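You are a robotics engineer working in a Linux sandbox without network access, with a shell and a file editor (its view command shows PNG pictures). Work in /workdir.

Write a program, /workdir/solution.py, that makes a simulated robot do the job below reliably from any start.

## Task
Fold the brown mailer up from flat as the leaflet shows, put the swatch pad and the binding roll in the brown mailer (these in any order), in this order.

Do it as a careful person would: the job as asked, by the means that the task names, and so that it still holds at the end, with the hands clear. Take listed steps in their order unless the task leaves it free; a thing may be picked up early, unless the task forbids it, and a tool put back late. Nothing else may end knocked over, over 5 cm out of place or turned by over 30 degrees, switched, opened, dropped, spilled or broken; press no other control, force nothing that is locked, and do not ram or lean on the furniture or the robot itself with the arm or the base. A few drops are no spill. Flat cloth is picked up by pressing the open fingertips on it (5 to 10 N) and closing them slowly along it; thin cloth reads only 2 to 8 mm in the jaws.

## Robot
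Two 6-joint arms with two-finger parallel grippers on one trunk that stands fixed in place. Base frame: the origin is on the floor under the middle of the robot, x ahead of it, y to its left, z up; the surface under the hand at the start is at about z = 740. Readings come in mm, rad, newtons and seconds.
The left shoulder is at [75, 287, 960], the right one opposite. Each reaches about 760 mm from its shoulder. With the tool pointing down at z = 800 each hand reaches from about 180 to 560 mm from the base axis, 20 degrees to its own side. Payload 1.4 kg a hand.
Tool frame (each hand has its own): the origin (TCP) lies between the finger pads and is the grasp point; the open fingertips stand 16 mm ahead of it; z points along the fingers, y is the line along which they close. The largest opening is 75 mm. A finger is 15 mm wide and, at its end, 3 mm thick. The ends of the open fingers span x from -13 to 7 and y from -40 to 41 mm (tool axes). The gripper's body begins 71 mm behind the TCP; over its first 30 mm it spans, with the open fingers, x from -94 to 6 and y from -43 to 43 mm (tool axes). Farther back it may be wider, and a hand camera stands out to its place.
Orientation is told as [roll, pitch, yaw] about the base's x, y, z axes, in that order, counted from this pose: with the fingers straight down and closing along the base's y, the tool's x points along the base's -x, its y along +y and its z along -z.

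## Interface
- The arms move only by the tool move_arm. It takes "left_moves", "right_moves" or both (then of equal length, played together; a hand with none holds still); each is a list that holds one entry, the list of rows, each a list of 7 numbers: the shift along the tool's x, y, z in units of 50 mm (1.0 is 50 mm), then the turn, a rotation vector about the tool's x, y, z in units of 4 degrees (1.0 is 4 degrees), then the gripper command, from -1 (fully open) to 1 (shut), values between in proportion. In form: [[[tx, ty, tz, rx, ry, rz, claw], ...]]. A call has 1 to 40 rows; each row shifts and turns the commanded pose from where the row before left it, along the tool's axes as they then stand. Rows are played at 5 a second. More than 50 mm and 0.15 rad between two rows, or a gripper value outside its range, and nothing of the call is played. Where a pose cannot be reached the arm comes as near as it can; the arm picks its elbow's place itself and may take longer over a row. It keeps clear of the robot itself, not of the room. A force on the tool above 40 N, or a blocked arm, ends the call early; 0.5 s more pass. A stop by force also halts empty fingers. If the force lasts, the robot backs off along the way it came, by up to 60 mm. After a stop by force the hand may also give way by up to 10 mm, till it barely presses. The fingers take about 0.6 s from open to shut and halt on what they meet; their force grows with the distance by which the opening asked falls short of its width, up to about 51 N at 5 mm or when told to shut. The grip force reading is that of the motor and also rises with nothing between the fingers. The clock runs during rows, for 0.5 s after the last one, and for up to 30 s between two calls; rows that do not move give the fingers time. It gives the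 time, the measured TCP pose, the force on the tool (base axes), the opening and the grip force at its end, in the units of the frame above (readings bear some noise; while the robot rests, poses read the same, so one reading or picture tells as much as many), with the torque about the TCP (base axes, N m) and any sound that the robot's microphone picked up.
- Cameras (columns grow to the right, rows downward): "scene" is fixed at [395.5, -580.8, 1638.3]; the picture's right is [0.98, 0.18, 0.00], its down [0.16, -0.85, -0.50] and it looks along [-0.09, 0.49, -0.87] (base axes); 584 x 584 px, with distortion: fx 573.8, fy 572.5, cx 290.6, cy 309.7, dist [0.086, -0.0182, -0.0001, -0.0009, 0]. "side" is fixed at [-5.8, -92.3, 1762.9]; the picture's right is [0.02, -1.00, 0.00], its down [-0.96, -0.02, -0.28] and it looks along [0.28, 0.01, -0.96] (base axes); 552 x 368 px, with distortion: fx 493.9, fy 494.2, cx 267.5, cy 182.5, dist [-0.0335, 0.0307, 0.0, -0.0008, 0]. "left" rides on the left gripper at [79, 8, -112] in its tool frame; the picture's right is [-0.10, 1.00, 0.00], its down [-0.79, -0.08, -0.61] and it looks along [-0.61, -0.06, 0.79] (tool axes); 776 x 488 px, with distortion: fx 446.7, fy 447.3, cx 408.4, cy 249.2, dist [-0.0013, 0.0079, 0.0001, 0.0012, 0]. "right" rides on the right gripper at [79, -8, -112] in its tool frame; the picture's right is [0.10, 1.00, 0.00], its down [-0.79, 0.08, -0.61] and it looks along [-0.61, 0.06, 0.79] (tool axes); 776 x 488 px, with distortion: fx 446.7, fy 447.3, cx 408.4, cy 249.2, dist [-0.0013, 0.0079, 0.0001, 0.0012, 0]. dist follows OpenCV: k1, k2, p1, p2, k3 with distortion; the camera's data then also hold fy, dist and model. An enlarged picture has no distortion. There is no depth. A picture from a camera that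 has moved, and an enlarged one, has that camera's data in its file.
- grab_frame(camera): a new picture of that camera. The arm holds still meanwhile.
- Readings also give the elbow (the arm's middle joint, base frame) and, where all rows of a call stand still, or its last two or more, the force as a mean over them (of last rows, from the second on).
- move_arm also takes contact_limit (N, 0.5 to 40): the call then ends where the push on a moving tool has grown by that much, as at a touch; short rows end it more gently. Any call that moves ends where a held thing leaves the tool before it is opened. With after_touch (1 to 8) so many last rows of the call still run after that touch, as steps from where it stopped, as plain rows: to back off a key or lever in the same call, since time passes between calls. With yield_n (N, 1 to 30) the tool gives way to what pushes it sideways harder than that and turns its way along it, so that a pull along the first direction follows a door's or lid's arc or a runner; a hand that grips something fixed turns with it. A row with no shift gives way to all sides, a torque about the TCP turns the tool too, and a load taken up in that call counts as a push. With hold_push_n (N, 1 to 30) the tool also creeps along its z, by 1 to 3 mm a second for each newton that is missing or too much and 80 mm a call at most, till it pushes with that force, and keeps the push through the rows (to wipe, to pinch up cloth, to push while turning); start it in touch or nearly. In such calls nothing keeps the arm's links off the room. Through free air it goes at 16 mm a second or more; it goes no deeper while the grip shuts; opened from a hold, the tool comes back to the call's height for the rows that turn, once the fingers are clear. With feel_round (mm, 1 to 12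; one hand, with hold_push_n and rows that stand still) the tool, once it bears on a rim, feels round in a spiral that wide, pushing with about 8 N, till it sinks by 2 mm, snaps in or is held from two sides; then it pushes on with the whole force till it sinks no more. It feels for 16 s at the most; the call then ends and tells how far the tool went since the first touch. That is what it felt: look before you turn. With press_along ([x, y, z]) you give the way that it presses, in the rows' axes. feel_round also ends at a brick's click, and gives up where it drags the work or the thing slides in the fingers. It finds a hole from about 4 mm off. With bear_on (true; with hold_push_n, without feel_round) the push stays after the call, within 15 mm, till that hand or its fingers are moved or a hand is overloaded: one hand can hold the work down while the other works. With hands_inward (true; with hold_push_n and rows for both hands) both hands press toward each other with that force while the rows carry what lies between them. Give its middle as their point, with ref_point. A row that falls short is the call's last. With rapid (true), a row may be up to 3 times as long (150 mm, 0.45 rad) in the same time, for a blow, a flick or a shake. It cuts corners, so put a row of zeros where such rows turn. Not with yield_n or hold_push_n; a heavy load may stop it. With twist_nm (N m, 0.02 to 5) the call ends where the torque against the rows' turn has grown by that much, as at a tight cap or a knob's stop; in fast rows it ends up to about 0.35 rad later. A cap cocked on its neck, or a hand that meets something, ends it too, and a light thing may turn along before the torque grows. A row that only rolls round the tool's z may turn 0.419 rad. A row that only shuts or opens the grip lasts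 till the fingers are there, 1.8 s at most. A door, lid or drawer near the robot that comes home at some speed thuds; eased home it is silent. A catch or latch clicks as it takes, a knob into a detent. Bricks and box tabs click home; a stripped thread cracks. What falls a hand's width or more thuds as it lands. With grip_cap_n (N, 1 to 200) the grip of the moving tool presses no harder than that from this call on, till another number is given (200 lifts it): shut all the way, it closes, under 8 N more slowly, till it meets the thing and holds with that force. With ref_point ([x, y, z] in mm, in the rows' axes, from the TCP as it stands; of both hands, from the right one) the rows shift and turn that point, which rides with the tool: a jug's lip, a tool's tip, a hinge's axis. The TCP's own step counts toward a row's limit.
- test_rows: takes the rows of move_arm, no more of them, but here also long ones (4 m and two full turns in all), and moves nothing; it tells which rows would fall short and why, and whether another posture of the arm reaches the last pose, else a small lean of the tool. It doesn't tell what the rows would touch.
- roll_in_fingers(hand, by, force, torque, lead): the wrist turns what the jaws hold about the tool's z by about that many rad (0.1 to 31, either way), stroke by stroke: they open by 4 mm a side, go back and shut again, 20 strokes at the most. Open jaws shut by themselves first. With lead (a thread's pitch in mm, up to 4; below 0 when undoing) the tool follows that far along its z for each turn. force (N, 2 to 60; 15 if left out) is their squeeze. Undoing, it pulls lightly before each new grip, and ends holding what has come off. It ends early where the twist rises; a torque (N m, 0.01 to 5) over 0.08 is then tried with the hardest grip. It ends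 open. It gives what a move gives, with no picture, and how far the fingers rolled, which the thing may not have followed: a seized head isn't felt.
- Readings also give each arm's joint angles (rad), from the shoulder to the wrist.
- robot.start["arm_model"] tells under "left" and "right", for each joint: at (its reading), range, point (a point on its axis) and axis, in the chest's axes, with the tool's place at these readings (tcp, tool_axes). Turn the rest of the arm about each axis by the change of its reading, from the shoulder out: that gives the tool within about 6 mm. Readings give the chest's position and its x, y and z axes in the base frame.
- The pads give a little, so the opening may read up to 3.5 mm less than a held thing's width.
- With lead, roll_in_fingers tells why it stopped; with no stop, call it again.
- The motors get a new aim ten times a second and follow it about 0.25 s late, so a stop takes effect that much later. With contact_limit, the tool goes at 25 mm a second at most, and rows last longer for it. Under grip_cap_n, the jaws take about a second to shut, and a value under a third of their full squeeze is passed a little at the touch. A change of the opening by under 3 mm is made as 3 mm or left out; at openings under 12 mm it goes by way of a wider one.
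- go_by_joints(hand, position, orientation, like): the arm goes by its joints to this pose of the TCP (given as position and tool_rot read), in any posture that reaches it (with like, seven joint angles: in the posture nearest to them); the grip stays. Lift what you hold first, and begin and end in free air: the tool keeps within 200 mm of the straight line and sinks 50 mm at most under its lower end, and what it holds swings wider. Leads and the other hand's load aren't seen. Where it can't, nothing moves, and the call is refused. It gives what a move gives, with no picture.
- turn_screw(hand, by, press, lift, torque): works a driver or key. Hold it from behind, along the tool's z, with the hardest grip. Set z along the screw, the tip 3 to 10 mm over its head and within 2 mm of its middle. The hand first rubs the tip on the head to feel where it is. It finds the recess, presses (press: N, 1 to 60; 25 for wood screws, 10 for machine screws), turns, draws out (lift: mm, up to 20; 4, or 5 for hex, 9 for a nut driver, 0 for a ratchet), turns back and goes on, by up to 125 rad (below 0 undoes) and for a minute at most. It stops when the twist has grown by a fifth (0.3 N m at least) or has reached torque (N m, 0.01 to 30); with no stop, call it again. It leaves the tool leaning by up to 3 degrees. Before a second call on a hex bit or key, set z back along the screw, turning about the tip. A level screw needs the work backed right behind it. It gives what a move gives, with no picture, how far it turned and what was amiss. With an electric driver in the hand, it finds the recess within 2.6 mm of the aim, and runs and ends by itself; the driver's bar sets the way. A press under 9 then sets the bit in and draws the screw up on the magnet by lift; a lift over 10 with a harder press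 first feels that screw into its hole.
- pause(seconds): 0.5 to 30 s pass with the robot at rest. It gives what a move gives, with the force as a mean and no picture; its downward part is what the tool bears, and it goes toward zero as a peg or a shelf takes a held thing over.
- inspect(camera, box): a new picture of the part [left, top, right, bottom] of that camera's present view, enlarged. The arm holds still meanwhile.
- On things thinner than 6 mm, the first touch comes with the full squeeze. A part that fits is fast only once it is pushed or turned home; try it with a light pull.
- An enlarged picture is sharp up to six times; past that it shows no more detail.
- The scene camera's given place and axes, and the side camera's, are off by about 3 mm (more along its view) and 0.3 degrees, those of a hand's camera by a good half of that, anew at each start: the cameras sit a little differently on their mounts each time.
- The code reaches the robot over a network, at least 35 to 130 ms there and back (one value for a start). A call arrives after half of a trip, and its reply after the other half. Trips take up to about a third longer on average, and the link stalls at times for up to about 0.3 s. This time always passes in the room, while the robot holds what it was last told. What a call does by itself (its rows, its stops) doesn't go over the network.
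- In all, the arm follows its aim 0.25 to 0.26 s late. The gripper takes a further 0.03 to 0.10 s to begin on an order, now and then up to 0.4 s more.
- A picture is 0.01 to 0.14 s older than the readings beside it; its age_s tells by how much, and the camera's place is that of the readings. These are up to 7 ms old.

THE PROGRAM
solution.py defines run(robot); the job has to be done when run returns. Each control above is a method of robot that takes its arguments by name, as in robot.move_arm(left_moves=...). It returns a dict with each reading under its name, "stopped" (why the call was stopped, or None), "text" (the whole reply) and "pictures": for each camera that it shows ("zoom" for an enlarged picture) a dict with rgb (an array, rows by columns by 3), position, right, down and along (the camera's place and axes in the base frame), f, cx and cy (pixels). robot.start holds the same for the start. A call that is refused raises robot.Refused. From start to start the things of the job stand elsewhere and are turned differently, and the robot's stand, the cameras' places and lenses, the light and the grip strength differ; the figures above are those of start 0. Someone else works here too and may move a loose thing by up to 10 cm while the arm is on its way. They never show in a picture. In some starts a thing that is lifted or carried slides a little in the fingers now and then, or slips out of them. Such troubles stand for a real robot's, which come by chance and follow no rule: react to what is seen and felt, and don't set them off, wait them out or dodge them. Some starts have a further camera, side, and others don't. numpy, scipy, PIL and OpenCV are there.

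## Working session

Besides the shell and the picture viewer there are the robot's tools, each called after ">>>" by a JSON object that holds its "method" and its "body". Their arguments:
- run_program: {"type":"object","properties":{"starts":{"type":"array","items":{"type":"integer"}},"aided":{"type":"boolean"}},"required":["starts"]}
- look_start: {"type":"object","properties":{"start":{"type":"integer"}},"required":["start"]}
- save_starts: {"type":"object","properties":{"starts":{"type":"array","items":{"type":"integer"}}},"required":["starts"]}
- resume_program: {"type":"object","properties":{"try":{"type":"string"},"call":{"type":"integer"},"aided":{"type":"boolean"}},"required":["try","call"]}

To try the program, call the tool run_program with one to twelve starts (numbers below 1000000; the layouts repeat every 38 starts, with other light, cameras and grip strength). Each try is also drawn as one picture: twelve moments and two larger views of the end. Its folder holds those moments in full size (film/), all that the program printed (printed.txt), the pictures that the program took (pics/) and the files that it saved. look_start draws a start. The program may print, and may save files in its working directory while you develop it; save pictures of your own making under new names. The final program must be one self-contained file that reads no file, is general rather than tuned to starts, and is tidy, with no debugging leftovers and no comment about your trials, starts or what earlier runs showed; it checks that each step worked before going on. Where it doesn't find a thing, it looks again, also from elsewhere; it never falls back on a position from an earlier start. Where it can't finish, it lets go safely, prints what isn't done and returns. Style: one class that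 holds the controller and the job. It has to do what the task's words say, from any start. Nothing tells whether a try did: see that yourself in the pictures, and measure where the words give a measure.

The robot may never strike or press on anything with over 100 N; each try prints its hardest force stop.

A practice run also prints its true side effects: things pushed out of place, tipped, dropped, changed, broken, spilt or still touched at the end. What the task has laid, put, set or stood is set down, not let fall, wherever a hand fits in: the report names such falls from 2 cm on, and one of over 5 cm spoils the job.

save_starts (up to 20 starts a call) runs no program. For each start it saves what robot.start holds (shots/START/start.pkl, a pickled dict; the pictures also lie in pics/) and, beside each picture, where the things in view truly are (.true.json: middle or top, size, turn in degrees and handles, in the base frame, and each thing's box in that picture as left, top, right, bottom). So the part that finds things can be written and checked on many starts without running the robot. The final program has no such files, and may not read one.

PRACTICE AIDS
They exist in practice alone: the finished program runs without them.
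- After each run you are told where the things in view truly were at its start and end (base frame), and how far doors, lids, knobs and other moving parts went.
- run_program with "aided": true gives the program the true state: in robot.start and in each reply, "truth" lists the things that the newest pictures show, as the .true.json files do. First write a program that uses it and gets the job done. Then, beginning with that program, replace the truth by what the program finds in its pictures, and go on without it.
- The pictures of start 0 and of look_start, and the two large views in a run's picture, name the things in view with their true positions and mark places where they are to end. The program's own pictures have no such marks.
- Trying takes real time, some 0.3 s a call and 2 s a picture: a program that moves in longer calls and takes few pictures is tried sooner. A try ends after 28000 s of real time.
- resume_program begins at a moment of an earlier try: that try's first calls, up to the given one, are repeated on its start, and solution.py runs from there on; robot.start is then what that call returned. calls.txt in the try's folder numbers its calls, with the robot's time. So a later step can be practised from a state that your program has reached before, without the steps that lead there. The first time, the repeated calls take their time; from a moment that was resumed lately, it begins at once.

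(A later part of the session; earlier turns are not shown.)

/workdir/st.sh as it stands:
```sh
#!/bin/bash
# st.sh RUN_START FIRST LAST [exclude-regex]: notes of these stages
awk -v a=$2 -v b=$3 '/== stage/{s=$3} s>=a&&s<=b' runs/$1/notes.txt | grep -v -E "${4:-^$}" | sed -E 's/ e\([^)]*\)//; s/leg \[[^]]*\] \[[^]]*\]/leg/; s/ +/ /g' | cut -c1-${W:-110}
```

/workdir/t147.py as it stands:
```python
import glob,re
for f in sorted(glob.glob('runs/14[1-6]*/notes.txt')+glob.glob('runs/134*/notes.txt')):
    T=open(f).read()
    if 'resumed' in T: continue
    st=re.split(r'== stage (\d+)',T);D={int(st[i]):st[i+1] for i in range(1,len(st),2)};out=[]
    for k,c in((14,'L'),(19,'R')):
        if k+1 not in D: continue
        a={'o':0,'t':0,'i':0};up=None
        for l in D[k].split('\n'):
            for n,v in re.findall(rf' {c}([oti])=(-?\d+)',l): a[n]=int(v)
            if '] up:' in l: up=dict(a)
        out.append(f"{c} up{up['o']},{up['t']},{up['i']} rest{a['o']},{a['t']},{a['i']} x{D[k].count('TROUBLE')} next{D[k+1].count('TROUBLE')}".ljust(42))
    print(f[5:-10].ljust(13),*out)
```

```bash
cd /workdir; cat src/b_arm.py src/c_see.py; cat final.py
```

```text
class MailerJob:
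    """The controller of both arms and the job that they do."""

    def __init__(self, robot):
        self.robot = robot
        self.reading = robot.start
        self.errors = {hand: np.zeros(len(ARM_ERRORS)) for hand in HANDS}
        self.order, self.aim, self.push, self.mount = {}, {}, {}, {}
        self.opening = {hand: JAWS for hand in HANDS}
        self.pose = self.home = np.zeros(3)
        self.angles, self.known, self.holding = {}, {}, {}
        self.level = dict.fromkeys(HANDS, 0)
        self.clicks = self.caution = self.ease = 0
        self.things = {}
        self.table = self.clutter = self.berth = None
        for hand in HANDS:
            self.take_stock(hand)
            view, (place, turn) = view_of(robot.start['pictures'][hand]), self.read_pose(hand)
            self.mount[hand] = (view.position - place) @ turn, view.axes @ turn

    # ---- Kinematics

    @staticmethod
    def shoulder(hand):
        return vec(60, 300 * SIDE[hand], 960)

    def forward(self, hand, q):
        """The TCP's place and turn, and a point on each joint's axis with that axis."""
        heading = spin((0, 0, np.degrees(q[0])))
        out, across = heading[:, 0], heading[:, 1]
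        shoulder = self.shoulder(hand) + 20 * out
        elbow = shoulder + UPPER_ARM * (np.sin(q[1]) * out + np.cos(q[1]) * UP)
        bend = q[1] + q[2] - FOREARM_KINK
        wrist = elbow + FOREARM * (np.sin(bend) * out + np.cos(bend) * UP)
        pitched = heading @ spin((0, np.degrees(q[1:4].sum()) - 90, 0))
        flange = wrist + WRIST * pitched[:, 0]
        turn = (pitched @ spin((0, 0, np.degrees(q[4]))) @ spin((-np.degrees(q[5]), 0, 0))
                @ spin((0, 90, 0)))
        points = np.array([self.shoulder(hand), shoulder, elbow, wrist, flange, flange])
        axes = np.array([UP, across, across, across, pitched[:, 2], -turn[:, 2]])
        return flange + turn @ WRIST_TO_TCP, turn, points, axes

    def inverse(self, hand, place, turn):
        """The joint angles of a pose, and how far (mm) it lies inside the arm's reach."""
        flange = place - turn @ WRIST_TO_TCP - self.shoulder(hand)
        heading = np.arctan2(flange[1], flange[0])
        out = vec(np.cos(heading), np.sin(heading), 0)
        across = vec(-out[1], out[0], 0)
        pitch = np.arctan2(-turn[2, 2], turn[:, 2] @ out)
        ahead = np.cos(pitch) * out - np.sin(pitch) * UP
        above = np.sin(pitch) * out + np.cos(pitch) * UP
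        wrist = flange - WRIST * ahead - 20 * out
        span = np.linalg.norm(wrist)
        bend = np.arccos(np.clip((span ** 2 - UPPER_ARM ** 2 - FOREARM ** 2)
                                 / (2 * UPPER_ARM * FOREARM), -1, 1))
        lift = (np.arctan2(wrist @ out, wrist[2])
                - np.arctan2(FOREARM * np.sin(bend), UPPER_ARM + FOREARM * np.cos(bend)))
        elbow = bend + FOREARM_KINK
        q = vec(heading, lift, elbow, pitch - lift - elbow + np.pi / 2,
                np.arcsin(np.clip(turn[:, 2] @ across, -1, 1)),
                np.arctan2(-turn[:, 1] @ above, -turn[:, 0] @ above))
        return q, min(joint_room(q), UPPER_ARM + FOREARM - span)

    def margin(self, hand, place, turn):
        """How far a pose lies inside the arm's reach, with large errors of its joints allowed for."""
        q, room = self.inverse(hand, place, turn)
        return min(room, 8 + joint_room(q - np.radians(self.errors[hand][:6])))

    def posture(self, hand, place, turn, push=NO_PUSH):
        """A pose's joint angles, and the joints' torques from the arm's weight and from a push."""
        q = self.inverse(hand, place, turn)[0]
        _, _, points, axes = self.forward(hand, q)

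        def torques(at, force):
            return (np.cross(at - points, force) * axes).sum(1) / 1000

        weight = sum(torques(centre, -9.81 * mass * UP) * (np.arange(6) < joints)
                     for centre, mass, joints in ((points[2], 1.0, 2), (points[3], 0.8, 3),
                                                  (points[4], 0.4, 4),
                                                  (place + turn @ (-44, 0, -120), 1.0, 6)))
        return q, weight, torques(place + turn @ push.ref, push.force)

    def corrected(self, hand, posture, errors):
        """Where the tool truly is when the motors read this posture."""
        q, weight, effort = posture
        load = weight - effort
        off = errors[:6] + (SAG + errors[6:12]) * load + errors[12:18] * np.tanh(load / 0.05)
        place, turn, _, _ = self.forward(hand, q + np.radians(off))
        foot, tilt = self.shoulder(hand), spin(errors[18:21])
        return foot + tilt @ (place - foot) + errors[21:24], tilt @ turn

    def order_for(self, hand, place, turn, push):
        """The pose to order so that the soft arm truly gets there and pushes with that force."""
        order_place, order_turn = place, turn
        for _ in range(3):
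            posture = self.posture(hand, order_place, order_turn, push)
            got_place, got_turn = self.corrected(hand, posture, self.errors[hand])
            order_place = order_place + place - got_place
            order_turn = turn @ got_turn.T @ order_turn
        q, room = self.inverse(hand, order_place, order_turn)
        order_place, order_turn, _, _ = self.forward(
            hand, np.clip(q + posture[2] / STIFFNESS, JOINT_MIN, JOINT_MAX))
        too_near = max(-chest_gap(order_place, order_turn), 0)
        if room < -10 or too_near > 30:
            raise Trouble(f'the {hand} hand cannot reach {place.round()}')
        return order_place + (too_near, 0, 0), order_turn

    # ---- Readings

    def call(self, control, **arguments):
        """Runs one of the robot's controls, keeps its readings and counts the clicks heard."""
        self.reading = getattr(self.robot, control)(**arguments)
        self.clicks += self.reading['text'].count('click')

    def read_pose(self, hand):
        turn = Rotation.from_euler('xyz', self.reading[f'{hand}_tool_rot']).as_matrix()
        return vec(*self.reading[f'{hand}_position']), turn @ FINGERS_DOWN

    def true_pose(self, hand):
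        return self.corrected(hand, self.posture(hand, *self.read_pose(hand), self.push[hand]),
                              self.errors[hand])

    def take_stock(self, hand):
        """Plans the hand's next move from where it stands now."""
        self.push[hand] = NO_PUSH
        self.order[hand] = Order(*self.read_pose(hand), self.opening[hand])
        self.aim[hand] = self.true_pose(hand)

    def frame(self, hand, pose=None):
        """The origin and axes of the mailer's frame, and the mirror for this hand's side."""
        x, y, yaw = self.pose if pose is None else pose
        mirror = np.diag([1.0, SIDE[hand], 1.0])
        return vec(x, y, TABLE), spin((0, 0, yaw)) @ mirror, mirror

    def tip(self, hand, ref=TIP):
        """Where a point of the tool is in the mailer's frame."""
        origin, axes, mirror = self.frame(hand)
        place, turn = self.true_pose(hand)
        return (place + turn @ mirror @ ref - origin) @ axes

    def width(self, hand):
        return self.reading[f'{hand}_grip_width']

    def bearing(self, hand):
        """How hard the tool presses down."""
        return self.reading[f'{hand}_wrist_force'][2]

    # ---- Moves

    def target(self, hand, step, pose=None):
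        """The TCP's place and turn in the base frame at a step."""
        origin, axes, mirror = self.frame(hand, pose)
        turn = self.aim[hand][1] if step.turn is None else axes @ step.turn @ mirror
        return origin + axes @ step.point - turn @ mirror @ step.ref, turn

    def room(self, hand, steps, pose=None):
        """How far (mm) the worst of these steps lies inside the arm's reach."""
        return min(self.margin(hand, *self.target(hand, step, pose)) for step in steps)

    def row(self, hand, place, turn, opening, push=NO_PUSH):
        """Takes this as the hand's new aim, and gives the order that leads there."""
        order = Order(*self.order_for(hand, place, turn, push), opening)
        self.aim[hand], self.opening[hand], self.push[hand] = (place, turn), opening, push
        return order

    def straight(self, hand, steps):
        """The orders that go through the steps on straight lines."""
        _, axes, mirror = self.frame(hand)
        rows = []
        for step in steps:
            ref = mirror @ step.ref
            (place, turn), opening, push = self.aim[hand], self.opening[hand], self.push[hand].force
            goal_place, goal_turn = self.target(hand, step)
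            start = place + turn @ ref
            shift, swing = goal_place + goal_turn @ ref - start, spin_of(turn.T @ goal_turn)
            spread = 0 if step.opening is None else step.opening - opening
            extra = axes @ step.push - push
            count = int(np.ceil(max(step.rows, np.linalg.norm(shift) / step.speed,
                                    np.linalg.norm(swing) / 7, np.linalg.norm(extra) / 8)))
            for part in np.arange(1, count + 1) / count:
                now = turn @ spin(swing * part)
                rows.append(self.row(hand, start + shift * part - now @ ref, now,
                                     opening + spread * part, Push(push + extra * part, ref)))
        return rows

    def play(self, orders, carrying=False, **options):
        """Plays each hand's orders, and takes them up again where a mere brush has ended them."""
        moving = list(orders)
        for _ in range(8):
            stop, orders = self.send(orders, options)
            if not stop:
                return
            meant = {hand: orders.get(hand) or [self.order[hand]] for hand in HANDS}
            for hand in HANDS:
                self.order[hand] = Order(*self.read_pose(hand), self.order[hand].opening)
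            if carrying or 'held thing' not in stop:
                break
            self.note('brush')
            orders = {hand: some[:1] + some for hand, some in meant.items()}
        for hand in HANDS:
            if hand in moving:
                self.take_stock(hand)
            else:
                self.send({hand: meant[hand][-1:] * 3}, {})
        self.caution = min(self.caution + 12 * ('reach' in stop), 36)
        self.ease = min(self.ease + 2.5 * ('force' in stop), 7.5)
        raise Trouble(f'a move ended early ({stop})')

    def send(self, orders, options):
        """Calls move_arm; if it stops, tells why and which orders are left."""
        rows = {hand: subdivide([self.order[hand], *some]) for hand, some in orders.items()}
        count = max(map(len, rows.values()))
        rows = {hand: some + some[-1:] * (count - len(some)) for hand, some in rows.items()}
        for first in range(0, count - 1, 40):
            self.call('move_arm', **options, **{
                f'{hand}_moves': [list(map(row_between, some[first:first + 40], some[first + 1:]))]
                for hand, some in rows.items()})
            stop = self.reading['stopped'] or ''.join(key for key in self.reading if 'reach' in key)
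            if stop:
                reached = first + int((re.findall(r'row (\d+)', stop) or [1])[0])
                return stop, {hand: some[reached:] for hand, some in rows.items()}
        self.order.update({hand: some[-1] for hand, some in rows.items()})
        return None, {}

    def move(self, hand, *steps, **options):
        self.play({hand: self.straight(hand, steps)}, **options)

    def grip(self, hand, opening, **options):
        """Opens or shuts the fingers in one go, with the arm held still."""
        self.opening[hand] = opening
        self.play({hand: [self.order[hand]._replace(opening=opening)] * 4}, **options)

    def land(self, hand, step, clear=14, **options):
        """Lowers the tool till it bears on what lies near a step; tells how much higher that is."""
        self.move(hand, drawn_back(step, 0, clear + 4), drawn_back(step, 0, clear), **options)
        free = self.bearing(hand)
        for height in np.arange(clear - 3, -8, -2.5):
            self.move(hand, drawn_back(step, 0, height), **options)
            if self.bearing(hand) > free + 6:
                break
        return self.tip(hand, step.ref)[2] - step.point[2]

    def lack(self, hand, step):
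        """The further push that would bring the soft arm to this step's point."""
        _, axes, mirror = self.frame(hand)
        place, turn, points, hinges = self.forward(hand, self.inverse(hand, *self.aim[hand])[0])
        levers = np.cross(hinges, place + turn @ mirror @ step.ref - points) @ axes
        give = levers.T * (1 / STIFFNESS + np.radians(SAG)) @ levers / 1000
        return np.linalg.solve(give + 0.2 * np.eye(3), step.point - self.tip(hand, step.ref))

    def follow(self, hand, *legs):
        """Moves leg by leg against the card's spring, and adds the push that has been lacking."""
        extra = np.zeros(3)
        for leg in legs:
            self.move(hand, *(step._replace(push=step.push + extra) for step in leg))
            self.note(f'leg {leg[-1].point.round()} {(leg[-1].push + extra).round()}')
            extra += np.clip(0.75 * self.lack(hand, leg[-1]), -5, 5)
            extra *= 16 / max(np.linalg.norm(extra), 16)

    def swing(self, hand, step):
        """The orders that turn the joints evenly to a step, through free air."""
        start = self.inverse(hand, *self.aim[hand])[0]
        goal = self.inverse(hand, *self.target(hand, step))[0]
        path = [self.forward(hand, q)[:2] for q in np.linspace(start, goal, 9)]
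        length = sum(max(np.linalg.norm(b[0] - a[0]) / 42,
                         np.linalg.norm(spin_of(a[1].T @ b[1])) / 7.5)
                     for a, b in zip(path, path[1:]))
        opening = self.opening[hand] if step.opening is None else step.opening
        return [self.row(hand, *self.forward(hand, q)[:2], opening)
                for q in np.linspace(start, goal, int(length) + 2)[1:]]

    def travel(self, hand, *steps, **options):
        self.play({hand: [row for step in steps for row in self.swing(hand, step)]}, **options)
        if not options:
            self.true_up(hand)

    def true_up(self, hand):
        """Orders a free hand's pose anew and whole, since stops put the sum of its rows off."""
        (place, turn, _), (read_place, read_turn) = self.order[hand], self.read_pose(hand)
        if np.linalg.norm(np.r_[spin_of(turn.T @ read_turn), (place - read_place) / 5]) > 0.8:
            self.note('true')
            with suppress(self.robot.Refused):
                euler = Rotation.from_matrix(turn @ FINGERS_DOWN).as_euler('xyz')
                self.call('go_by_joints', hand=hand, position=place.tolist(),
                          orientation=euler.tolist(), like=self.reading[f'{hand}_joint angles'])
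                if self.reading['stopped']:
                    self.take_stock(hand)

    def wait(self, seconds):
        self.call('pause', seconds=seconds)

    # ---- Seeing

    def picture(self, camera):
        return self.robot.grab_frame(camera=camera)['pictures'][camera]

    def shoot(self, hand):
        """The arm's posture, and a picture of the hand's camera placed in the tool's frame."""
        view = view_of(self.picture(hand))
        position, axes = self.mount[hand]
        turn = view.axes.T @ axes
        return (self.posture(hand, view.position - turn @ position, turn, self.push[hand]),
                view._replace(position=position, axes=axes))

    def sight(self, hand, shot, errors=None):
        """The view of a shot, from where the camera truly was."""
        errors = self.errors[hand] if errors is None else errors
        place, turn = self.corrected(hand, shot[0], errors)
        mount = nudged(shot[1], errors[24:])
        return mount._replace(position=place + turn @ mount.position, axes=mount.axes @ turn.T)

    def within_reach(self, hand, step):
        """The step, taken off the robot, lower or toward the shoulder as far as the reach asks."""
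        origin, axes, _ = self.frame(hand)
        nearest = self.shoulder(hand) + (150 + self.caution, 0, 0)
        point = step.point + max((nearest - origin - axes @ step.point)[0], 0) * axes[0]
        home = ((nearest - origin) @ axes - point) * (1, 1, 0)
        for back in np.arange(0, 1, 0.05):
            for height in (point[2], min(point[2], 130)):
                nearer = step._replace(point=vec(*point[:2], height) + back * home)
                if (self.room(hand, [nearer]) > 20 + self.caution / 2
                        and chest_gap(*self.target(hand, nearer)) > -10):
                    return nearer
        raise Trouble(f'the {hand} hand cannot get above the mailer')

    def find_blank(self):
        """The blank's rough pose: from the fixed cameras if they show it, else from the hands."""
        def best_of(pictures):
            return max((seek_mailer(view_of(picture), vec(360, 100, 0), {}, 230, 60)
                        for picture in pictures), key=lambda found: found[1])

        pose, score = best_of(picture for name, picture in self.robot.start['pictures'].items()
                              if name not in HANDS)
        for v in (260, 120):
            if score > 0.25:
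                break
            self.pose = vec(360, 0, 0)
            self.play({hand: self.swing(hand, Step((-60, v, 230), tool(-35))) for hand in HANDS})
            pose, score = best_of(map(self.picture, ('scene', *HANDS)))
        if score < 0.15:
            raise Trouble('the flat mailer is not to be seen')
        return pose

    def survey(self):
        """Views the blank from many postures, to learn its pose and both arms' errors."""
        blank = self.find_blank()
        self.pose = vec(max(blank[0], 380), blank[1], np.clip(blank[2], 5, 15))
        shots = []
        for point, turn in SURVEY:
            step = Step(point, tool(*turn))
            self.play({hand: self.swing(hand, self.within_reach(hand, step)) for hand in HANDS})
            shots += [(hand, self.shoot(hand)) for hand in HANDS]
        fits = [align(seek_camera(self.sight(hand, shot), blank), blank, {}, (3, 15), (0, 0), {},
                      (20, 12, 6, 3)) for hand, shot in shots]
        blank = self.calibrate(blank, shots, [fit.edges for fit in fits])
        edges = [find_edges(self.sight(hand, shot), blank, {}, 5) for hand, shot in shots]
        self.pose = self.calibrate(blank, shots, edges)
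        return [self.sight(hand, shot) for hand, shot in shots]

    def calibrate(self, blank, shots, edges):
        """Fits both arms' errors and the blank's pose to the edges found in the shots."""
        used = [(hand, shot, found) for (hand, shot), found in zip(shots, edges)
                if len(found.chosen) > 50]
        if min(sum(hand == each for each, _, _ in used) for hand in HANDS) < 5:
            raise Trouble('the hands do not see enough of the blank')
        doubt = np.r_[20, 20, 3, ARM_ERRORS, ARM_ERRORS]

        def unpack(x):
            return blank + (x * doubt)[:3], dict(zip(HANDS, np.split((x * doubt)[3:], 2)))

        def misses(x):
            pose, errors = unpack(x)
            return 0.3 * np.concatenate([x] + [
                misfit(self.sight(hand, shot, errors[hand]), pose, {}, found)
                for hand, shot, found in used])

        start = np.r_[0, 0, 0, self.errors['left'], self.errors['right']] / doubt
        result = least_squares(misses, start, loss='soft_l1', f_scale=0.3, max_nfev=15)
        if np.median(abs(result.fun[len(doubt):])) > 0.3 * 2.5:
            raise Trouble('the pictures of the blank do not agree')
        pose, self.errors = unpack(result.x)
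        for hand in HANDS:
            self.aim[hand] = self.true_pose(hand)
        return pose

    def settle(self, pose):
        """Takes this as the mailer's pose; what lies in it has moved along."""
        turn = spin((0, 0, pose[2] - self.pose[2]))
        self.things.update({name: pose + turn @ (spot - self.pose)
                            for name, spot in self.things.items() if self.in_box(spot)})
        self.pose = pose

    def look(self, hand, *creases, locate=True, anywhere=False):
        """Brings these creases' angles, and the mailer's pose, up to date from a new picture."""
        view = self.sight(hand, self.shoot(hand))
        fit = read_mailer(view, self.pose, self.angles, creases)
        agreed = agreement(*fit[:3])
        if locate and agreed < (0.78 if anywhere else 0.6):
            for angles in (self.angles, {**self.angles, **self.known}):
                pose = seek_mailer(view, self.pose, angles, 120, 30)[0]
                other = read_mailer(view, pose, angles, creases)
                if agreement(*other[:3]) > max(agreed + 0.1, 0.7) and len(other.edges.chosen) > 25:
                    fit, agreed, self.angles = other, agreement(*other[:3]), dict(angles)
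            if anywhere and agreed < 0.4:
                raise Trouble('the mailer does not look as it should')
            if not anywhere and np.linalg.norm(fit.pose - self.pose) > 15:
                raise Trouble('the mailer has moved')
        self.angles.update({crease: fit.angles[crease] for crease in creases})
        if locate and len(fit.edges.chosen) > 25:
            self.settle(fit.pose)
            self.angles.update({wall: fit.angles[wall] for wall in ('front', 'back')
                                if fit.angle_doubt.get(wall, 9) < 1.5})
        self.known = dict(self.angles)
        return fit

"""Builds the final solution.py from src, without the development notes."""
import ast,re,sys
src=''.join(open('src/'+f).read() for f in('a_head.py','a2_eye.py','a3_room.py','b_arm.py','c_see.py','d_job.py','e_pack.py'))
lines=src.split('\n');drop=set()
for n in ast.walk(ast.parse(src)):
    if isinstance(n,ast.Expr) and isinstance(n.value,ast.Call) and getattr(n.value.func,'attr','') in('note','saw'): drop|=set(range(n.lineno-1,n.end_lineno))
    if isinstance(n,ast.FunctionDef) and n.name in('note','saw','stages'): drop|=set(range(n.lineno-2,n.end_lineno))
out='\n'.join(l for i,l in enumerate(lines) if i not in drop).rstrip()+'\n\n\ndef run(robot):\n    MailerJob(robot).work()\n'
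compile(out,'s','exec');open(sys.argv[1] if sys.argv[1:] else 'solution.py','w').write(out)
print(len(out.split('\n')),'lines;',sum(len(l)>100 for l in out.split('\n')),'over 100')
```

```bash
cd /workdir; W=130 ./st.sh 146_start119 16 20 'saw|leg|true' | head -120; python3 t147.py | tail -24
```

```text
== stage 16 at 1118.2
[1133] hold: l(15,31,12) F(-4,3,24) g50/0 M[ 3 -3 0] 
[1148] plan 185 [21, (-180, 0, 21), array([334. , -77.2, 90. ])]: r(-73,395,171) F(-1,-1,0) g75/0 M[ 3 -3 0] 
[1159] plan 262 [21, (-180, 12, 21), array([438. , 32.8, 90. ])]: r(79,219,95) F(-5,1,-1) g75/0 M[ 3 -3 0] 
[1168] at: r(114,212,13) F(0,0,0) g75/0 M[ 3 -3 0] 
[1171] grip: r(114,213,12) F(0,1,1) g54/26 M[ 3 -3 0] 
[1182] TROUBLE a move ended early (right hand out of reach, approached as far as the arm can): r(-13,61,51) F(-3,2,2) g54/26 Rfe=1
== stage 17 at 1198.2
[1202] look78 n107 a0.96 Rbe:79/78: r(-54,205,135) F(-2,2,1) g0/41 
== stage 18 at 1205.6
[1209] look79 n130 a0.99 Rfe:139/145: r(-35,204,135) F(-3,2,-1) g75/0 
== stage 19 at 1212.8
[1227] slid: l(14,31,12) F(-1,3,16) g50/0 M[-3 5 1] 
[1228] slid: l(22,29,13) F(5,-1,7) g50/0 Rfe=137 Rbe=74 M[10 2 1] 
[1229] slid: l(18,30,12) F(4,-2,10) g50/0 M[6 3 1] 
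[1231] slid: l(17,31,13) F(5,-2,11) g50/0 Rfe=135 M[5 3 1] 
[1232] hold: l(18,30,13) F(-1,2,15) g50/0 M[5 3 1] 
[1233] hold: l(18,30,13) F(-2,2,23) g50/0 M[5 3 1] 
[1234] look80 n197 a0.97 Ro:0/0: r(-80,222,150) F(1,-1,0) g75/0 
[1237] look81 n59 a1.00 : r(-14,187,101) F(2,-1,0) g75/0 
[1247] rim -1.5: r(-14,190,8) F(-2,10,7) g75/3 
[1248] lift4: r(-14,189,11) F(-2,8,0) g75/2 
[1249] lift12: r(-14,189,17) F(1,8,-1) g75/2 Ro=2 Rt=3 Ri=2 
[1250] lift22: r(-14,186,28) F(5,7,0) g75/2 Rt=6 Ri=6 
[1251] lift31: r(-14,183,37) F(2,7,0) g75/2 Rt=11 Ri=11 
[1252] lift38: r(-15,179,44) F(0,8,1) g75/2 Rt=15 Ri=15 
[1254] lift43: r(-15,174,49) F(0,6,1) g75/2 Rt=24 
[1255] lift47: r(-15,169,54) F(0,5,3) g75/2 Ro=-0 Rt=33 Ri=16 
[1259] held: r(-14,168,54) F(-2,5,4) g75/2 
[1261] free: r(-15,216,60) F(1,0,1) g75/0 Rt=14 Ri=4 
[1271] under -1.0: r(-16,180,29) F(-1,1,0) g75/0 
[1276] up: r(-14,75,102) F(-2,0,0) g75/0 Rfe=134 Ro=5 
[1286] look82 n158 a0.77 Ro:7/5: r(-71,220,150) F(-3,0,0) g75/0 Rt=42 
[1286] TROUBLE the crease of the right outer panel does not stay folded: r(-71,220,150) F(-3,0,0) g75/0 
[1298] look83 n192 a0.97 : l(-58,212,150) F(0,1,-1) g50/0 Rfe=132 Rbe=72 
[1308] hold: l(16,30,12) F(-5,5,26) g50/0 
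[1309] look84 n160 a0.76 Ro:8/5: r(-71,218,149) F(2,1,0) g75/0 
[1315] look85 n31 a0.55 : r(-15,186,100) F(-2,0,-1) g75/0 
[1327] rim -2.2: r(-15,189,8) F(-1,11,12) g75/2 
[1329] rim -1.2: r(-15,184,9) F(1,7,10) g75/2 
[1330] rim -0.5: r(-16,181,10) F(3,4,4) g75/2 
[1331] rim -1.2: r(-20,161,12) F(0,2,4) g75/0 
[1332] lift4: r(-14,162,19) F(3,-1,-1) g75/0 
[1333] lift12: r(-13,162,26) F(2,0,-2) g75/0 
[1334] lift22: r(-13,161,35) F(0,0,-1) g75/0 
[1335] lift31: r(-13,159,43) F(-1,1,-2) g75/0 Ro=8 
[1336] lift38: r(-13,155,49) F(0,0,-1) g75/0 Rt=45 
[1338] lift43: r(-13,152,55) F(0,0,-1) g75/0 Ro=10 Rt=47 Ri=5 
[1339] lift47: r(-13,148,59) F(-1,0,-1) g75/0 Rt=50 
[1343] held: r(-13,147,59) F(0,0,-1) g75/0 
[1345] free: r(-14,216,61) F(-2,-1,1) g75/0 Ro=8 Rt=42 
[1354] under -1.0: r(-17,181,28) F(-3,0,2) g75/0 
[1359] up: r(-16,74,100) F(-3,1,1) g75/0 
[1370] look86 n158 a0.76 Ro:8/6: r(-72,217,149) F(4,-1,0) g75/0 Rt=45 
[1370] TROUBLE the crease of the right outer panel does not stay folded: r(-72,217,149) F(4,-1,0) g75/0 
[1382] look87 n186 a0.79 : r(-68,223,150) F(-1,-1,1) g75/0 Rfe=129 Ro=6 Rbe=70 
[1391] hold: l(17,31,13) F(-3,1,18) g50/0 M[ 3 -1 0] 
[1393] hold: l(17,31,11) F(-5,2,27) g50/0 M[ 3 -1 0] 
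[1394] look88 n159 a0.76 Ro:8/6: r(-72,218,151) F(3,0,0) g75/0 
[1400] TROUBLE the mailer has moved: r(-13,188,101) F(3,-1,0) g75/0 
[1412] look90 n194 a0.95 : l(-61,216,149) F(-1,0,0) g50/0 Rfe=127 
[1422] hold: l(17,30,12) F(-5,4,27) g50/0 M[ 4 -3 0] 
[1423] look91 n159 a0.75 Ro:8/6: r(-72,218,150) F(2,0,0) g75/0 
[1429] look92 n31 a0.54 : r(-13,187,100) F(-1,-1,0) g75/0 
[1442] rim -2.0: r(-15,180,10) F(0,7,8) g75/2 
[1443] lift4: r(-12,164,15) F(-1,0,0) g75/0 
[1444] lift12: r(-12,162,24) F(1,1,0) g75/0 
[1445] lift22: r(-13,161,33) F(0,0,-2) g75/0 
[1446] lift31: r(-13,158,41) F(0,0,-1) g75/0 
[1447] lift38: r(-13,154,49) F(2,0,-1) g75/0 Ro=8 
[1448] lift43: r(-13,151,53) F(-1,1,-1) g75/0 Rt=48 
[1449] lift47: r(-13,147,57) F(0,0,0) g75/0 Ro=11 Rt=51 
[1454] held: r(-13,147,57) F(0,1,-1) g75/0 
[1455] free: r(-15,216,57) F(-1,-1,1) g75/0 Ro=8 Rt=45 
[1466] under -1.4: r(-15,180,30) F(0,0,-1) g75/0 
[1470] up: r(-15,74,101) F(-1,1,1) g75/0 
[1481] look93 n157 a0.75 Ro:9/6: r(-72,218,150) F(3,0,1) g75/0 
[1481] TROUBLE the crease of the right outer panel does not stay folded: r(-72,218,150) F(3,0,1) g75/0 
[1494] look94 n189 a0.77 : r(-67,224,151) F(0,0,0) g75/0 Rfe=126 Ro=6 Rbe=69 
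[1504] slid: l(12,33,11) F(-4,4,11) g50/0 
[1505] slid: l(12,33,11) F(-3,3,11) g50/0 M[3 4 3] 
[1507] slid: l(13,33,11) F(-4,3,8) g50/0 M[4 4 3] 
[1508] slid: l(13,32,10) F(-3,2,10) g50/0 M[4 3 3] 
[1509] hold: l(15,31,13) F(-1,2,12) g50/0 M[4 3 3] 
[1510] hold: l(17,31,14) F(-2,2,24) g50/0 M[4 3 3] 
[1511] look95 n161 a0.77 Ro:8/6: r(-86,218,150) F(2,-1,0) g75/0 
[1517] look96 n29 a0.52 : r(-13,188,100) F(-3,1,0) g75/0 
[1530] rim -1.9: r(-17,173,11) F(-1,6,10) g75/1 
[1531] rim -1.3: r(-17,174,11) F(1,4,8) g75/1 
[1532] lift4: r(-15,164,17) F(2,-1,-1) g75/0 
[1533] lift12: r(-15,163,26) F(1,-1,0) g75/0 
[1534] lift22: r(-14,161,35) F(3,-1,0) g75/0 
[1535] lift31: r(-15,160,43) F(1,0,-1) g75/0 
[1536] lift38: r(-14,156,49) F(1,0,-1) g75/0 Ro=8 
[1538] lift43: r(-15,153,55) F(-1,0,0) g75/0 Rt=48 
[1538] lift47: r(-15,148,58) F(-1,0,-2) g75/0 Ro=10 Rt=51 
[1543] held: r(-15,148,58) F(0,0,-1) g75/0 
[1545] free: r(-14,215,59) F(-3,0,2) g75/0 Ro=8 Rt=46 
[1555] under -1.7: r(-16,180,29) F(3,1,0) g75/0 
[1560] up: r(-15,74,100) F(-2,1,0) g75/0 
[1571] look97 n151 a0.80 Ro:29/7: r(-72,220,148) F(-1,1,-2) g75/0 
== stage 20 at 1570.7
[1573] look98 n151 a0.78 : r(-70,220,149) F(0,1,0) g75/0 
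[1580] 160,50: r(-12,164,47) F(1,2,1) g12/0 Ro=10 Rt=80 Ri=9 
[1581] 128,56: r(-13,133,54) F(1,2,-2) g12/0 Ro=13 Rt=106 Ri=12 
[1583] 108,59: r(-13,116,59) F(2,1,0) g13/0 Rt=111 
[1584] 103,59: r(-12,102,61) F(-3,5,2) g13/1 Rfe=143 Ro=24 Rt=113 Rbe=87 
[1585] 100,56: r(-12,100,60) F(-2,6,17) g13/1 
[1586] 98,54: r(-20,107,47) F(0,0,1) g13/0 Rfe=140 Ro=9 Rt=127 Rbe=85 
[1591] held: r(-23,108,46) F(0,0,2) g13/0 
[1592] 108,62: r(-14,113,62) F(2,-1,0) g13/0 Ro=11 Rt=116 Ri=8 
[1594] 103,62: r(-16,90,64) F(-3,1,0) g13/0 Ro=9 Rt=74 Ri=5 
[1595] 110,76: r(-12,114,74) F(-1,0,-1) g13/0 
[1598] 175,85: r(-13,180,83) F(0,0,-1) g13/0 
[1601] 150,66: r(-13,172,42) F(1,0,-2) g66/0 Rt=89 
[1603] 122,74: r(-14,143,53) F(3,0,-1) g66/0 Rt=76 Rbe=84 
[1605] 104,77: r(-13,123,56) F(2,1,0) g56/0 Ro=14 Rt=119 Ri=8 
[1606] 86,76: r(-13,102,61) F(0,1,0) g50/0 Rfe=143 Rt=128 Ri=10 Rbe=89 
[1608] 68,70: r(-13,81,61) F(-2,0,-1) g44/0 Ro=10 Rt=78 Ri=5 
[1609] 67,59: r(-18,84,51) F(-3,2,1) g44/0 Rt=75 
141_start63   L up53,66,22 rest27,37,10 x0 next0         R up82,21,4 rest82,15,1 x0 next1          
141_start65   L up57,54,33 rest30,29,16 x0 next0        
141_start67   L up56,58,30 rest29,32,14 x0 next0         R up54,70,14 rest54,39,4 x0 next0         
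141_start68   L up54,65,24 rest54,36,11 x0 next0         R up50,76,12 rest50,42,4 x0 next1         
143_start55  
143_start56  
143_start57   L up57,68,16 rest57,38,6 x0 next0          R up55,73,10 rest55,41,1 x2 next0         
143_start61   L up57,69,14 rest30,38,6 x0 next0          R up53,72,13 rest53,40,4 x0 next0         
143_start70   L up55,52,38 rest29,28,19 x0 next0         R up82,21,8 rest82,16,5 x1 next0          
143_start71   L up55,70,14 rest29,39,6 x0 next0          R up82,16,6 rest82,12,4 x1 next0          
143_start72   L up54,75,14 rest54,42,4 x0 next0          R up57,71,11 rest57,40,1 x0 next0         
143_start73   L up82,24,4 rest82,18,1 x1 next0           R up74,35,5 rest74,23,1 x2 next0          
143_start74   L up57,69,15 rest30,38,6 x0 next0          R up55,72,13 rest55,40,4 x0 next0         
143_start75   L up56,72,11 rest29,40,1 x0 next0          R up53,71,14 rest53,39,5 x0 next0         
146_start107  L up54,73,14 rest28,41,6 x0 next1          R up49,77,11 rest49,44,1 x0 next0         
146_start112  L up52,74,14 rest52,41,4 x0 next0          R up53,72,11 rest53,40,1 x0 next0         
146_start114  L up51,72,14 rest51,40,4 x0 next0          R up52,68,20 rest52,38,9 x0 next0         
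146_start119  L up48,76,15 rest48,43,4 x0 next0          R up8,46,5 rest8,46,5 x4 next12           
146_start122  L up86,10,18 rest47,8,15 x0 next0          R up84,14,3 rest84,10,1 x8 next0          
146_start125  L up56,67,16 rest29,37,8 x0 next1          R up54,74,13 rest54,41,5 x0 next2         
146_start127  L up82,23,4 rest44,17,1 x0 next0           R up82,25,4 rest82,19,1 x0 next0          
146_start132  L up82,24,6 rest45,18,4 x0 next0           R up82,22,9 rest82,16,6 x1 next0          
146_start142  L up55,72,13 rest28,40,5 x0 next0          R up83,17,10 rest83,13,8 x0 next0         
146_start55   L up83,20,11 rest45,15,9 x0 next0          R up55,76,10 rest55,43,1 x0 next0         
```

```bash
cd /workdir; W=130 ./st.sh 146_start122 19 19 'saw|leg|true' | head -60; W=130 ./st.sh 146_start55 19 20 'saw|leg|true' | head -70
```

```text
== stage 19 at 1048.0
[1049] look68 n186 a0.99 Ro:0/0: r(-70,218,150) F(0,0,-1) g75/0 
[1052] look69 n51 a1.00 : r(-14,187,99) F(1,-2,1) g75/0 
[1062] rim -1.1: r(-24,176,11) F(2,7,11) g75/0 
[1063] rim -0.4: r(-24,176,11) F(-3,7,9) g75/0 
[1064] lift4: r(-20,173,15) F(-1,3,-2) g75/0 
[1065] lift12: r(-21,174,22) F(0,4,-1) g75/0 Ro=3 Rt=2 
[1066] lift22: r(-20,173,32) F(0,4,0) g75/0 Ro=6 Rt=4 Ri=4 
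[1067] lift31: r(-19,171,41) F(-2,5,0) g75/0 Ro=8 Rt=7 Ri=6 
[1068] lift38: r(-16,160,51) F(0,0,0) g75/0 Ro=0 Rt=-0 Ri=-0 
[1069] lift43: r(-12,152,57) F(-2,2,1) g75/0 
[1074] held: r(-12,152,58) F(0,0,-1) g75/0 
[1076] free: r(-14,216,59) F(-1,0,2) g75/0 lid=-0 
[1084] under 0.1: r(-16,179,31) F(0,0,1) g75/0 
[1089] up: r(-15,76,102) F(-2,1,0) g75/0 
[1099] look70 n173 a0.99 Ro:-2/0: r(-72,218,149) F(0,0,-1) g75/0 
[1099] TROUBLE the crease of the right outer panel does not stay folded: r(-72,218,149) F(0,0,-1) g75/0 
[1108] look71 n214 a0.98 : l(-59,214,151) F(-1,1,2) g50/0 
[1116] hold: l(13,32,12) F(0,2,15) g50/0 M[ 3 -2 0] 
[1117] hold: l(12,32,11) F(-1,2,21) g50/0 M[ 3 -2 0] 
[1118] look72 n178 a0.98 Ro:-2/0: r(-73,218,149) F(2,-1,1) g75/0 
[1121] look73 n46 a1.00 : r(-16,186,100) F(0,0,0) g75/0 
[1132] rim -1.8: r(-23,180,10) F(-3,9,11) g75/1 
[1133] rim -1.1: r(-23,180,10) F(0,6,11) g75/0 
[1134] rim -0.3: r(-23,180,10) F(-1,6,8) g75/0 
[1135] lift4: r(-18,173,15) F(-1,4,-1) g75/0 
[1136] lift12: r(-17,174,22) F(1,2,-1) g75/0 Ro=3 Rt=2 
[1137] lift22: r(-17,173,31) F(0,4,0) g75/0 Ro=6 Rt=4 Ri=3 
[1138] lift31: r(-17,172,40) F(-2,4,0) g75/0 Ro=8 Rt=6 Ri=6 
[1139] lift38: r(-17,170,45) F(-1,3,0) g75/0 Rt=9 Ri=8 
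[1140] lift43: r(-17,167,50) F(0,6,0) g75/0 Ro=9 Rt=11 Ri=10 
[1141] lift47: r(-14,151,58) F(-2,1,-1) g75/0 Ro=1 Rt=-0 Ri=-0 
[1145] held: r(-12,148,61) F(-2,1,1) g75/0 
[1147] free: r(-15,215,59) F(2,0,-1) g75/0 
[1155] under 0.4: r(-15,181,32) F(-1,0,0) g75/0 
[1160] up: r(-14,73,102) F(-2,1,0) g75/0 
[1170] look74 n175 a0.99 Ro:-2/0: r(-72,218,148) F(0,0,-1) g75/0 
[1170] TROUBLE the crease of the right outer panel does not stay folded: r(-72,218,148) F(0,0,-1) g75/0 
[1179] look75 n202 a0.99 : r(-65,223,149) F(0,0,1) g75/0 M[-2 4 0] 
[1188] hold: l(13,34,11) F(-4,2,19) g50/0 
[1189] hold: l(13,34,12) F(1,-1,12) g50/0 
[1191] hold: l(11,34,11) F(2,-1,15) g50/0 
[1192] hold: l(11,36,8) F(-1,0,22) g50/0 
[1193] look76 n175 a0.97 Ro:-2/0: r(-71,221,149) F(2,-1,1) g75/0 
[1196] look77 n44 a1.00 : r(-13,186,99) F(-1,0,2) g75/0 
[1206] rim -1.1: r(-23,177,10) F(-2,7,9) g75/0 
[1207] lift4: r(-20,173,14) F(-1,2,-1) g75/0 
[1208] lift12: r(-19,174,20) F(-1,2,-2) g75/0 Ro=3 Rt=1 
[1209] lift22: r(-19,173,31) F(-1,4,-1) g75/0 Ro=5 Rt=4 Ri=4 
[1210] lift31: r(-19,172,39) F(-1,6,0) g75/0 Ro=8 Rt=6 Ri=6 
[1211] lift38: r(-18,170,43) F(-1,5,0) g75/0 Rt=8 Ri=8 
[1212] lift43: r(-18,167,49) F(-1,5,0) g75/0 Rt=11 Ri=11 
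[1213] lift47: r(-15,149,57) F(-1,0,0) g75/0 Ro=0 Rt=-0 Ri=-0 
[1217] held: r(-14,148,58) F(1,0,0) g75/0 
[1219] free: r(-13,214,59) F(0,0,1) g75/0 
[1228] under 0.0: r(-15,186,28) F(-1,9,10) g75/0 
[1232] up: r(-14,74,102) F(0,1,0) g75/0 
[1243] look78 n176 a0.97 Ro:-2/0: r(-69,218,148) F(0,-1,0) g75/0 
[1243] TROUBLE the crease of the right outer panel does not stay folded: r(-69,218,148) F(0,-1,0) g75/0 
[1252] look79 n212 a0.98 : l(-52,210,150) F(0,1,0) g50/0 M[-3 1 0] 
== stage 19 at 1574.2
[1575] look90 n200 a0.97 Ro:0/0: r(-71,218,150) F(0,0,0) g75/0 
[1578] look91 n54 a0.98 : r(-8,189,101) F(0,0,1) g75/0 
[1589] rim -3.0: r(-16,181,8) F(-3,10,8) g75/1 
[1590] lift4: r(-14,183,11) F(-2,6,-1) g75/1 
[1591] lift12: r(-15,183,19) F(-3,7,2) g75/1 Ri=2 Rt=2 Ro=3 
[1592] lift22: r(-15,181,28) F(-3,8,0) g75/1 Ri=5 Rt=6 
[1593] lift31: r(-14,179,36) F(-1,5,0) g75/1 Ri=8 Rt=8 Ro=6 
[1594] lift38: r(-14,176,43) F(-1,7,0) g75/0 Ri=11 Rt=12 
[1595] lift43: r(-14,173,49) F(1,5,0) g75/0 Ri=14 Rt=14 
[1596] lift47: r(-14,169,54) F(-2,7,1) g75/0 Rt=22 
[1597] lift50: r(-13,159,59) F(-1,4,3) g75/1 Rt=39 Ro=0 
[1602] held: r(-13,159,59) F(-1,4,4) g75/0 
[1604] free: r(-12,216,59) F(2,-1,-1) g75/0 Ri=-0 Rt=18 
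[1613] under -3.0: r(-12,180,29) F(-1,1,1) g75/0 
[1618] up: r(-11,77,99) F(-2,4,1) g75/0 Ri=10 Rt=76 Ro=55 
[1628] look92 n151 a0.86 Ro:40/55: r(-71,219,150) F(-2,2,-1) g75/0 Ri=1 Rt=43 
== stage 20 at 1628.2
[1631] look93 n140 a0.87 : r(-71,219,150) F(1,-1,0) g75/0 
[1638] 160,50: r(-10,164,51) F(0,1,1) g13/0 Rt=48 Ro=32 
[1639] 128,56: r(-10,131,58) F(-1,3,2) g13/0 Rt=54 Ro=64 
[1640] 108,58: r(-9,109,62) F(-4,3,3) g13/0 Rt=60 Ro=84 
[1642] 103,58: r(-11,97,62) F(-1,5,4) g13/0 Rt=72 Rbe=90 Ro=90 
[1643] 110,76: r(-12,117,75) F(4,-3,0) g13/0 Rt=49 Rbe=88 Ro=73 
[1646] 175,85: r(-11,181,84) F(3,-1,0) g13/0 Rt=43 Ro=44 Rw=-1 
[1649] 150,66: r(-11,172,43) F(-1,1,1) g66/0 
[1651] 122,74: r(-10,141,53) F(0,1,0) g63/0 Rt=44 Ro=65 
[1652] 104,77: r(-12,119,60) F(-1,1,2) g57/0 Rt=47 Ro=76 
[1653] 86,76: r(-12,99,64) F(0,2,-1) g50/0 Rt=50 Ro=86 
[1654] 68,70: r(-12,85,61) F(-4,7,4) g45/2 Ri=5 Rt=65 Rbe=90 Ro=90 
[1656] 67,59: r(-10,84,54) F(-1,2,2) g42/0 Ri=8 Rt=83 
[1658] 69,43: r(-10,86,43) F(-2,4,6) g37/2 Ri=15 Rt=100 
[1659] 73,30: r(-9,87,34) F(-1,2,3) g33/1 Ri=38 
[1660] 85,23: r(-8,94,30) F(2,-4,5) g21/4 Ri=59 
[1664] pinch: r(-9,98,29) F(0,1,10) g9/28 Ri=107 Rt=73 
[1668] regrip: r(-9,98,28) F(-2,3,0) g9/30 Lt=90 Ri=100 Rt=81 CLICKCLICK
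[1683] press14: r(-10,98,62) F(-3,1,16) g0/46 front=89 Ri=95 Rt=85 
[1684] press22: r(-11,98,61) F(-1,0,24) g0/46 Ri=91 Rt=89 
[1688] look94 n150 a0.96 : r(-69,220,149) F(0,-1,0) g0/46 
```

```bash
cd /workdir; sed -n 150,274p src/a2_eye.py; python3 smoke.py 146_122 19 | tail -1; python3 smoke.py 146_119 19 | tail -1;  python3 smoke.py 146_119 16 | tail -1
```

```text
    def unpack(x):
        x = x * doubt
        return (nudged(view, x[:6]), pose + x[6:9],
                {**angles, **{name: angles.get(name, 0) + d for name, d in zip(names, x[9:])}})

    x = np.zeros(len(doubt))
    for reach in reaches:
        edges = find_edges(*unpack(x), reach)
        for _ in range(3):
            off = misfit(*unpack(x), edges)
            slopes = np.array([misfit(*unpack(x + 0.01 * step), edges) - off
                               for step in np.eye(len(x))]) / 0.01
            weighted = slopes / (1 + (5 * off / reach) ** 2) / reach
            x = x - np.linalg.solve(weighted @ slopes.T + np.eye(len(x)), weighted @ off + x)
    good = abs(misfit(*unpack(x), edges)) < 1.5
    spread = doubt * np.sqrt(np.diag(np.linalg.inv(weighted @ slopes.T + np.eye(len(x)))))
    return Fit(*unpack(x), Edges(*(part[good] for part in edges)), spread[6:9],
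               dict(zip(names, spread[9:])))


def hangs_on(name, crease):
    return name is not None and (name == crease or hangs_on(PANELS[name].parent, crease))


def silhouette(view, pose, angles):
    """Which pixels the mailer would cover, in a picture of a quarter of the size."""
    covered = np.zeros_like(view.card[::4, ::4])
    for panel, turn, shift in zip(PANELS.values(), *placed(pose, angles)):
        pixels = project(view, panel.corners @ turn.T[:2] + CARD / 2 * turn[:, 2] + shift)
        cv2.fillConvexPoly(covered, np.int32(pixels.clip(-9999, 9999)), 1, shift=2)
    return covered


def rim_score(view, pose, angles, chosen):
    """The share of these rim points at which the picture steps from card to something else."""
    points = np.array([carried(pose, angles, chosen, EDGE_POINT[chosen] + out * EDGE_NORMAL[chosen])
                       for out in (-3.5, 3.5)])
    shown = first_hit(view.position, points[0], *placed(pose, angles)) > 0.98
    pixels = project(view, points)
    inner, outer = sample(view.colour, pixels)
    step = np.linalg.norm(inner - outer, axis=1) / (np.linalg.norm(inner + outer, axis=1) + 1)
    return np.mean(np.minimum(step / 0.1, 1) * shown * outer.any(1) * sample(view.card, pixels[0]))


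def seek_angle(view, pose, angles, crease):
    """The angle of a crease that best explains the picture."""
    chosen = np.flatnonzero(np.array([hangs_on(name, crease) for name in PANELS])[EDGE_PANEL])
    tried = np.arange(-80, 140, 3.0) if 'ear' in crease else np.arange(0, 110, 1.5)
    trials = [{**angles, crease: angle} for angle in tried]
    covers = np.array([silhouette(view, pose, trial) for trial in trials])
    changing = (covers.sum((1, 2)) - covers.min(0).sum()).max()
    scores = ((covers * (view.card - view.table)[::4, ::4]).sum((1, 2)) / max(changing, 200)
              + [rim_score(view, pose, trial, chosen) for trial in trials]
              - abs(tried - angles.get(crease, 0)) / 1000)
    return tried[scores.argmax()]


def outline_scores(view, pose, angles, turns, shifts):
    """For rigid moves of the mailer, the share of its outline that parts card from table."""
    chosen, flat = (part[::3] for part in outline(view, pose, angles))
    pairs = np.array([carried(pose, angles, chosen, flat + out * EDGE_NORMAL[chosen])
                      for out in (-9, 9)])
    sign = cv2.GaussianBlur(view.card - view.table, (0, 0), 2)
    scores = []
    for first in range(0, len(turns), 2000):
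        moved = (pairs @ turns[first:first + 2000, None].swapaxes(-1, -2)
                 + shifts[first:first + 2000, None, None])
        inner, outer = sample(sign, project(view, moved)).swapaxes(0, 1)
        scores.append((np.minimum(inner, -outer) + (inner - outer) / 4).mean(1) / 1.5)
    return np.concatenate(scores)


def lattice(*spans):
    """All combinations of values, each from minus to plus its span in the given steps."""
    axes = [np.arange(-(span // step), span // step + 1) * step for span, step in spans]
    return np.stack(np.meshgrid(*axes), -1).reshape(-1, len(spans)).astype(float)


def seek_mailer(view, pose, angles, far, turned):
    """The best pose of the mailer within that far and that many degrees, with its score."""
    for moves in (lattice((far, 14), (far, 14), (turned, 5)), lattice((9, 3), (9, 3), (3, 1))):
        turns = Rotation.from_euler('z', moves[:, 2:], degrees=True).as_matrix()
        centre = vec(pose[0], pose[1], 0)
        scores = outline_scores(view, pose, angles, turns,
                                centre - turns @ centre + moves * (1, 1, 0))
        pose = pose + moves[scores.argmax()]
    return pose, scores.max()


def seek_camera(view, pose):
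    """The view with its camera turned so that it best shows the flat blank at this pose."""
    for moves in (lattice((7.5, 1.5), (7.5, 1.5), (6, 3)), lattice((1, 0.5), (1, 0.5), (2, 1))):
        turns = view.axes.T @ Rotation.from_rotvec(moves, degrees=True).as_matrix() @ view.axes
        scores = outline_scores(view, pose, {}, turns, view.position - turns @ view.position)
        view = view._replace(axes=view.axes @ turns[scores.argmax()])
    return view


def agreement(view, pose, angles):
    """The share of the expected outline that the picture bears out, where it can tell."""
    chosen, flat = outline(view, pose, angles)
    inner, outer = (project(view, carried(pose, angles, chosen, flat + out * EDGE_NORMAL[chosen]))
                    for out in (-6, 6))
    right = (sample(view.card, inner) * sample(view.table, outer)).sum()
    wrong = np.maximum(sample(view.table, inner),
                       sample(view.card, inner) * sample(view.card, outer)).sum()
    return (right + 8) / (right + wrong + 8)


def read_mailer(view, pose, angles, creases):
    """Fits the mailer's pose and crease angles to a view; these creases may lie anywhere."""
    loose = {name: 3 for name, angle in angles.items() if angle}
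    fit = align(view, pose, angles, (0.25, 1), (4, 1.5), {**loose, **dict.fromkeys(creases, 8)},
                (16, 8, 4))
    if len(fit.edges.chosen) > 25:
        pose = fit.pose
    for crease in creases:
        angles = {**angles, crease: seek_angle(view, pose, angles, crease)}
    if not creases:
        return fit
    return align(view, pose, angles, (0.25, 1), (3, 1), {**loose, **dict.fromkeys(creases, 4)},
                 (8, 4))


resume 146_start122 [['567', '1048.0']]
resume 146_start119 [['633', '1212.8']]
resume 146_start119 [['580', '1118.2'], ['581', '1118.3']]
```

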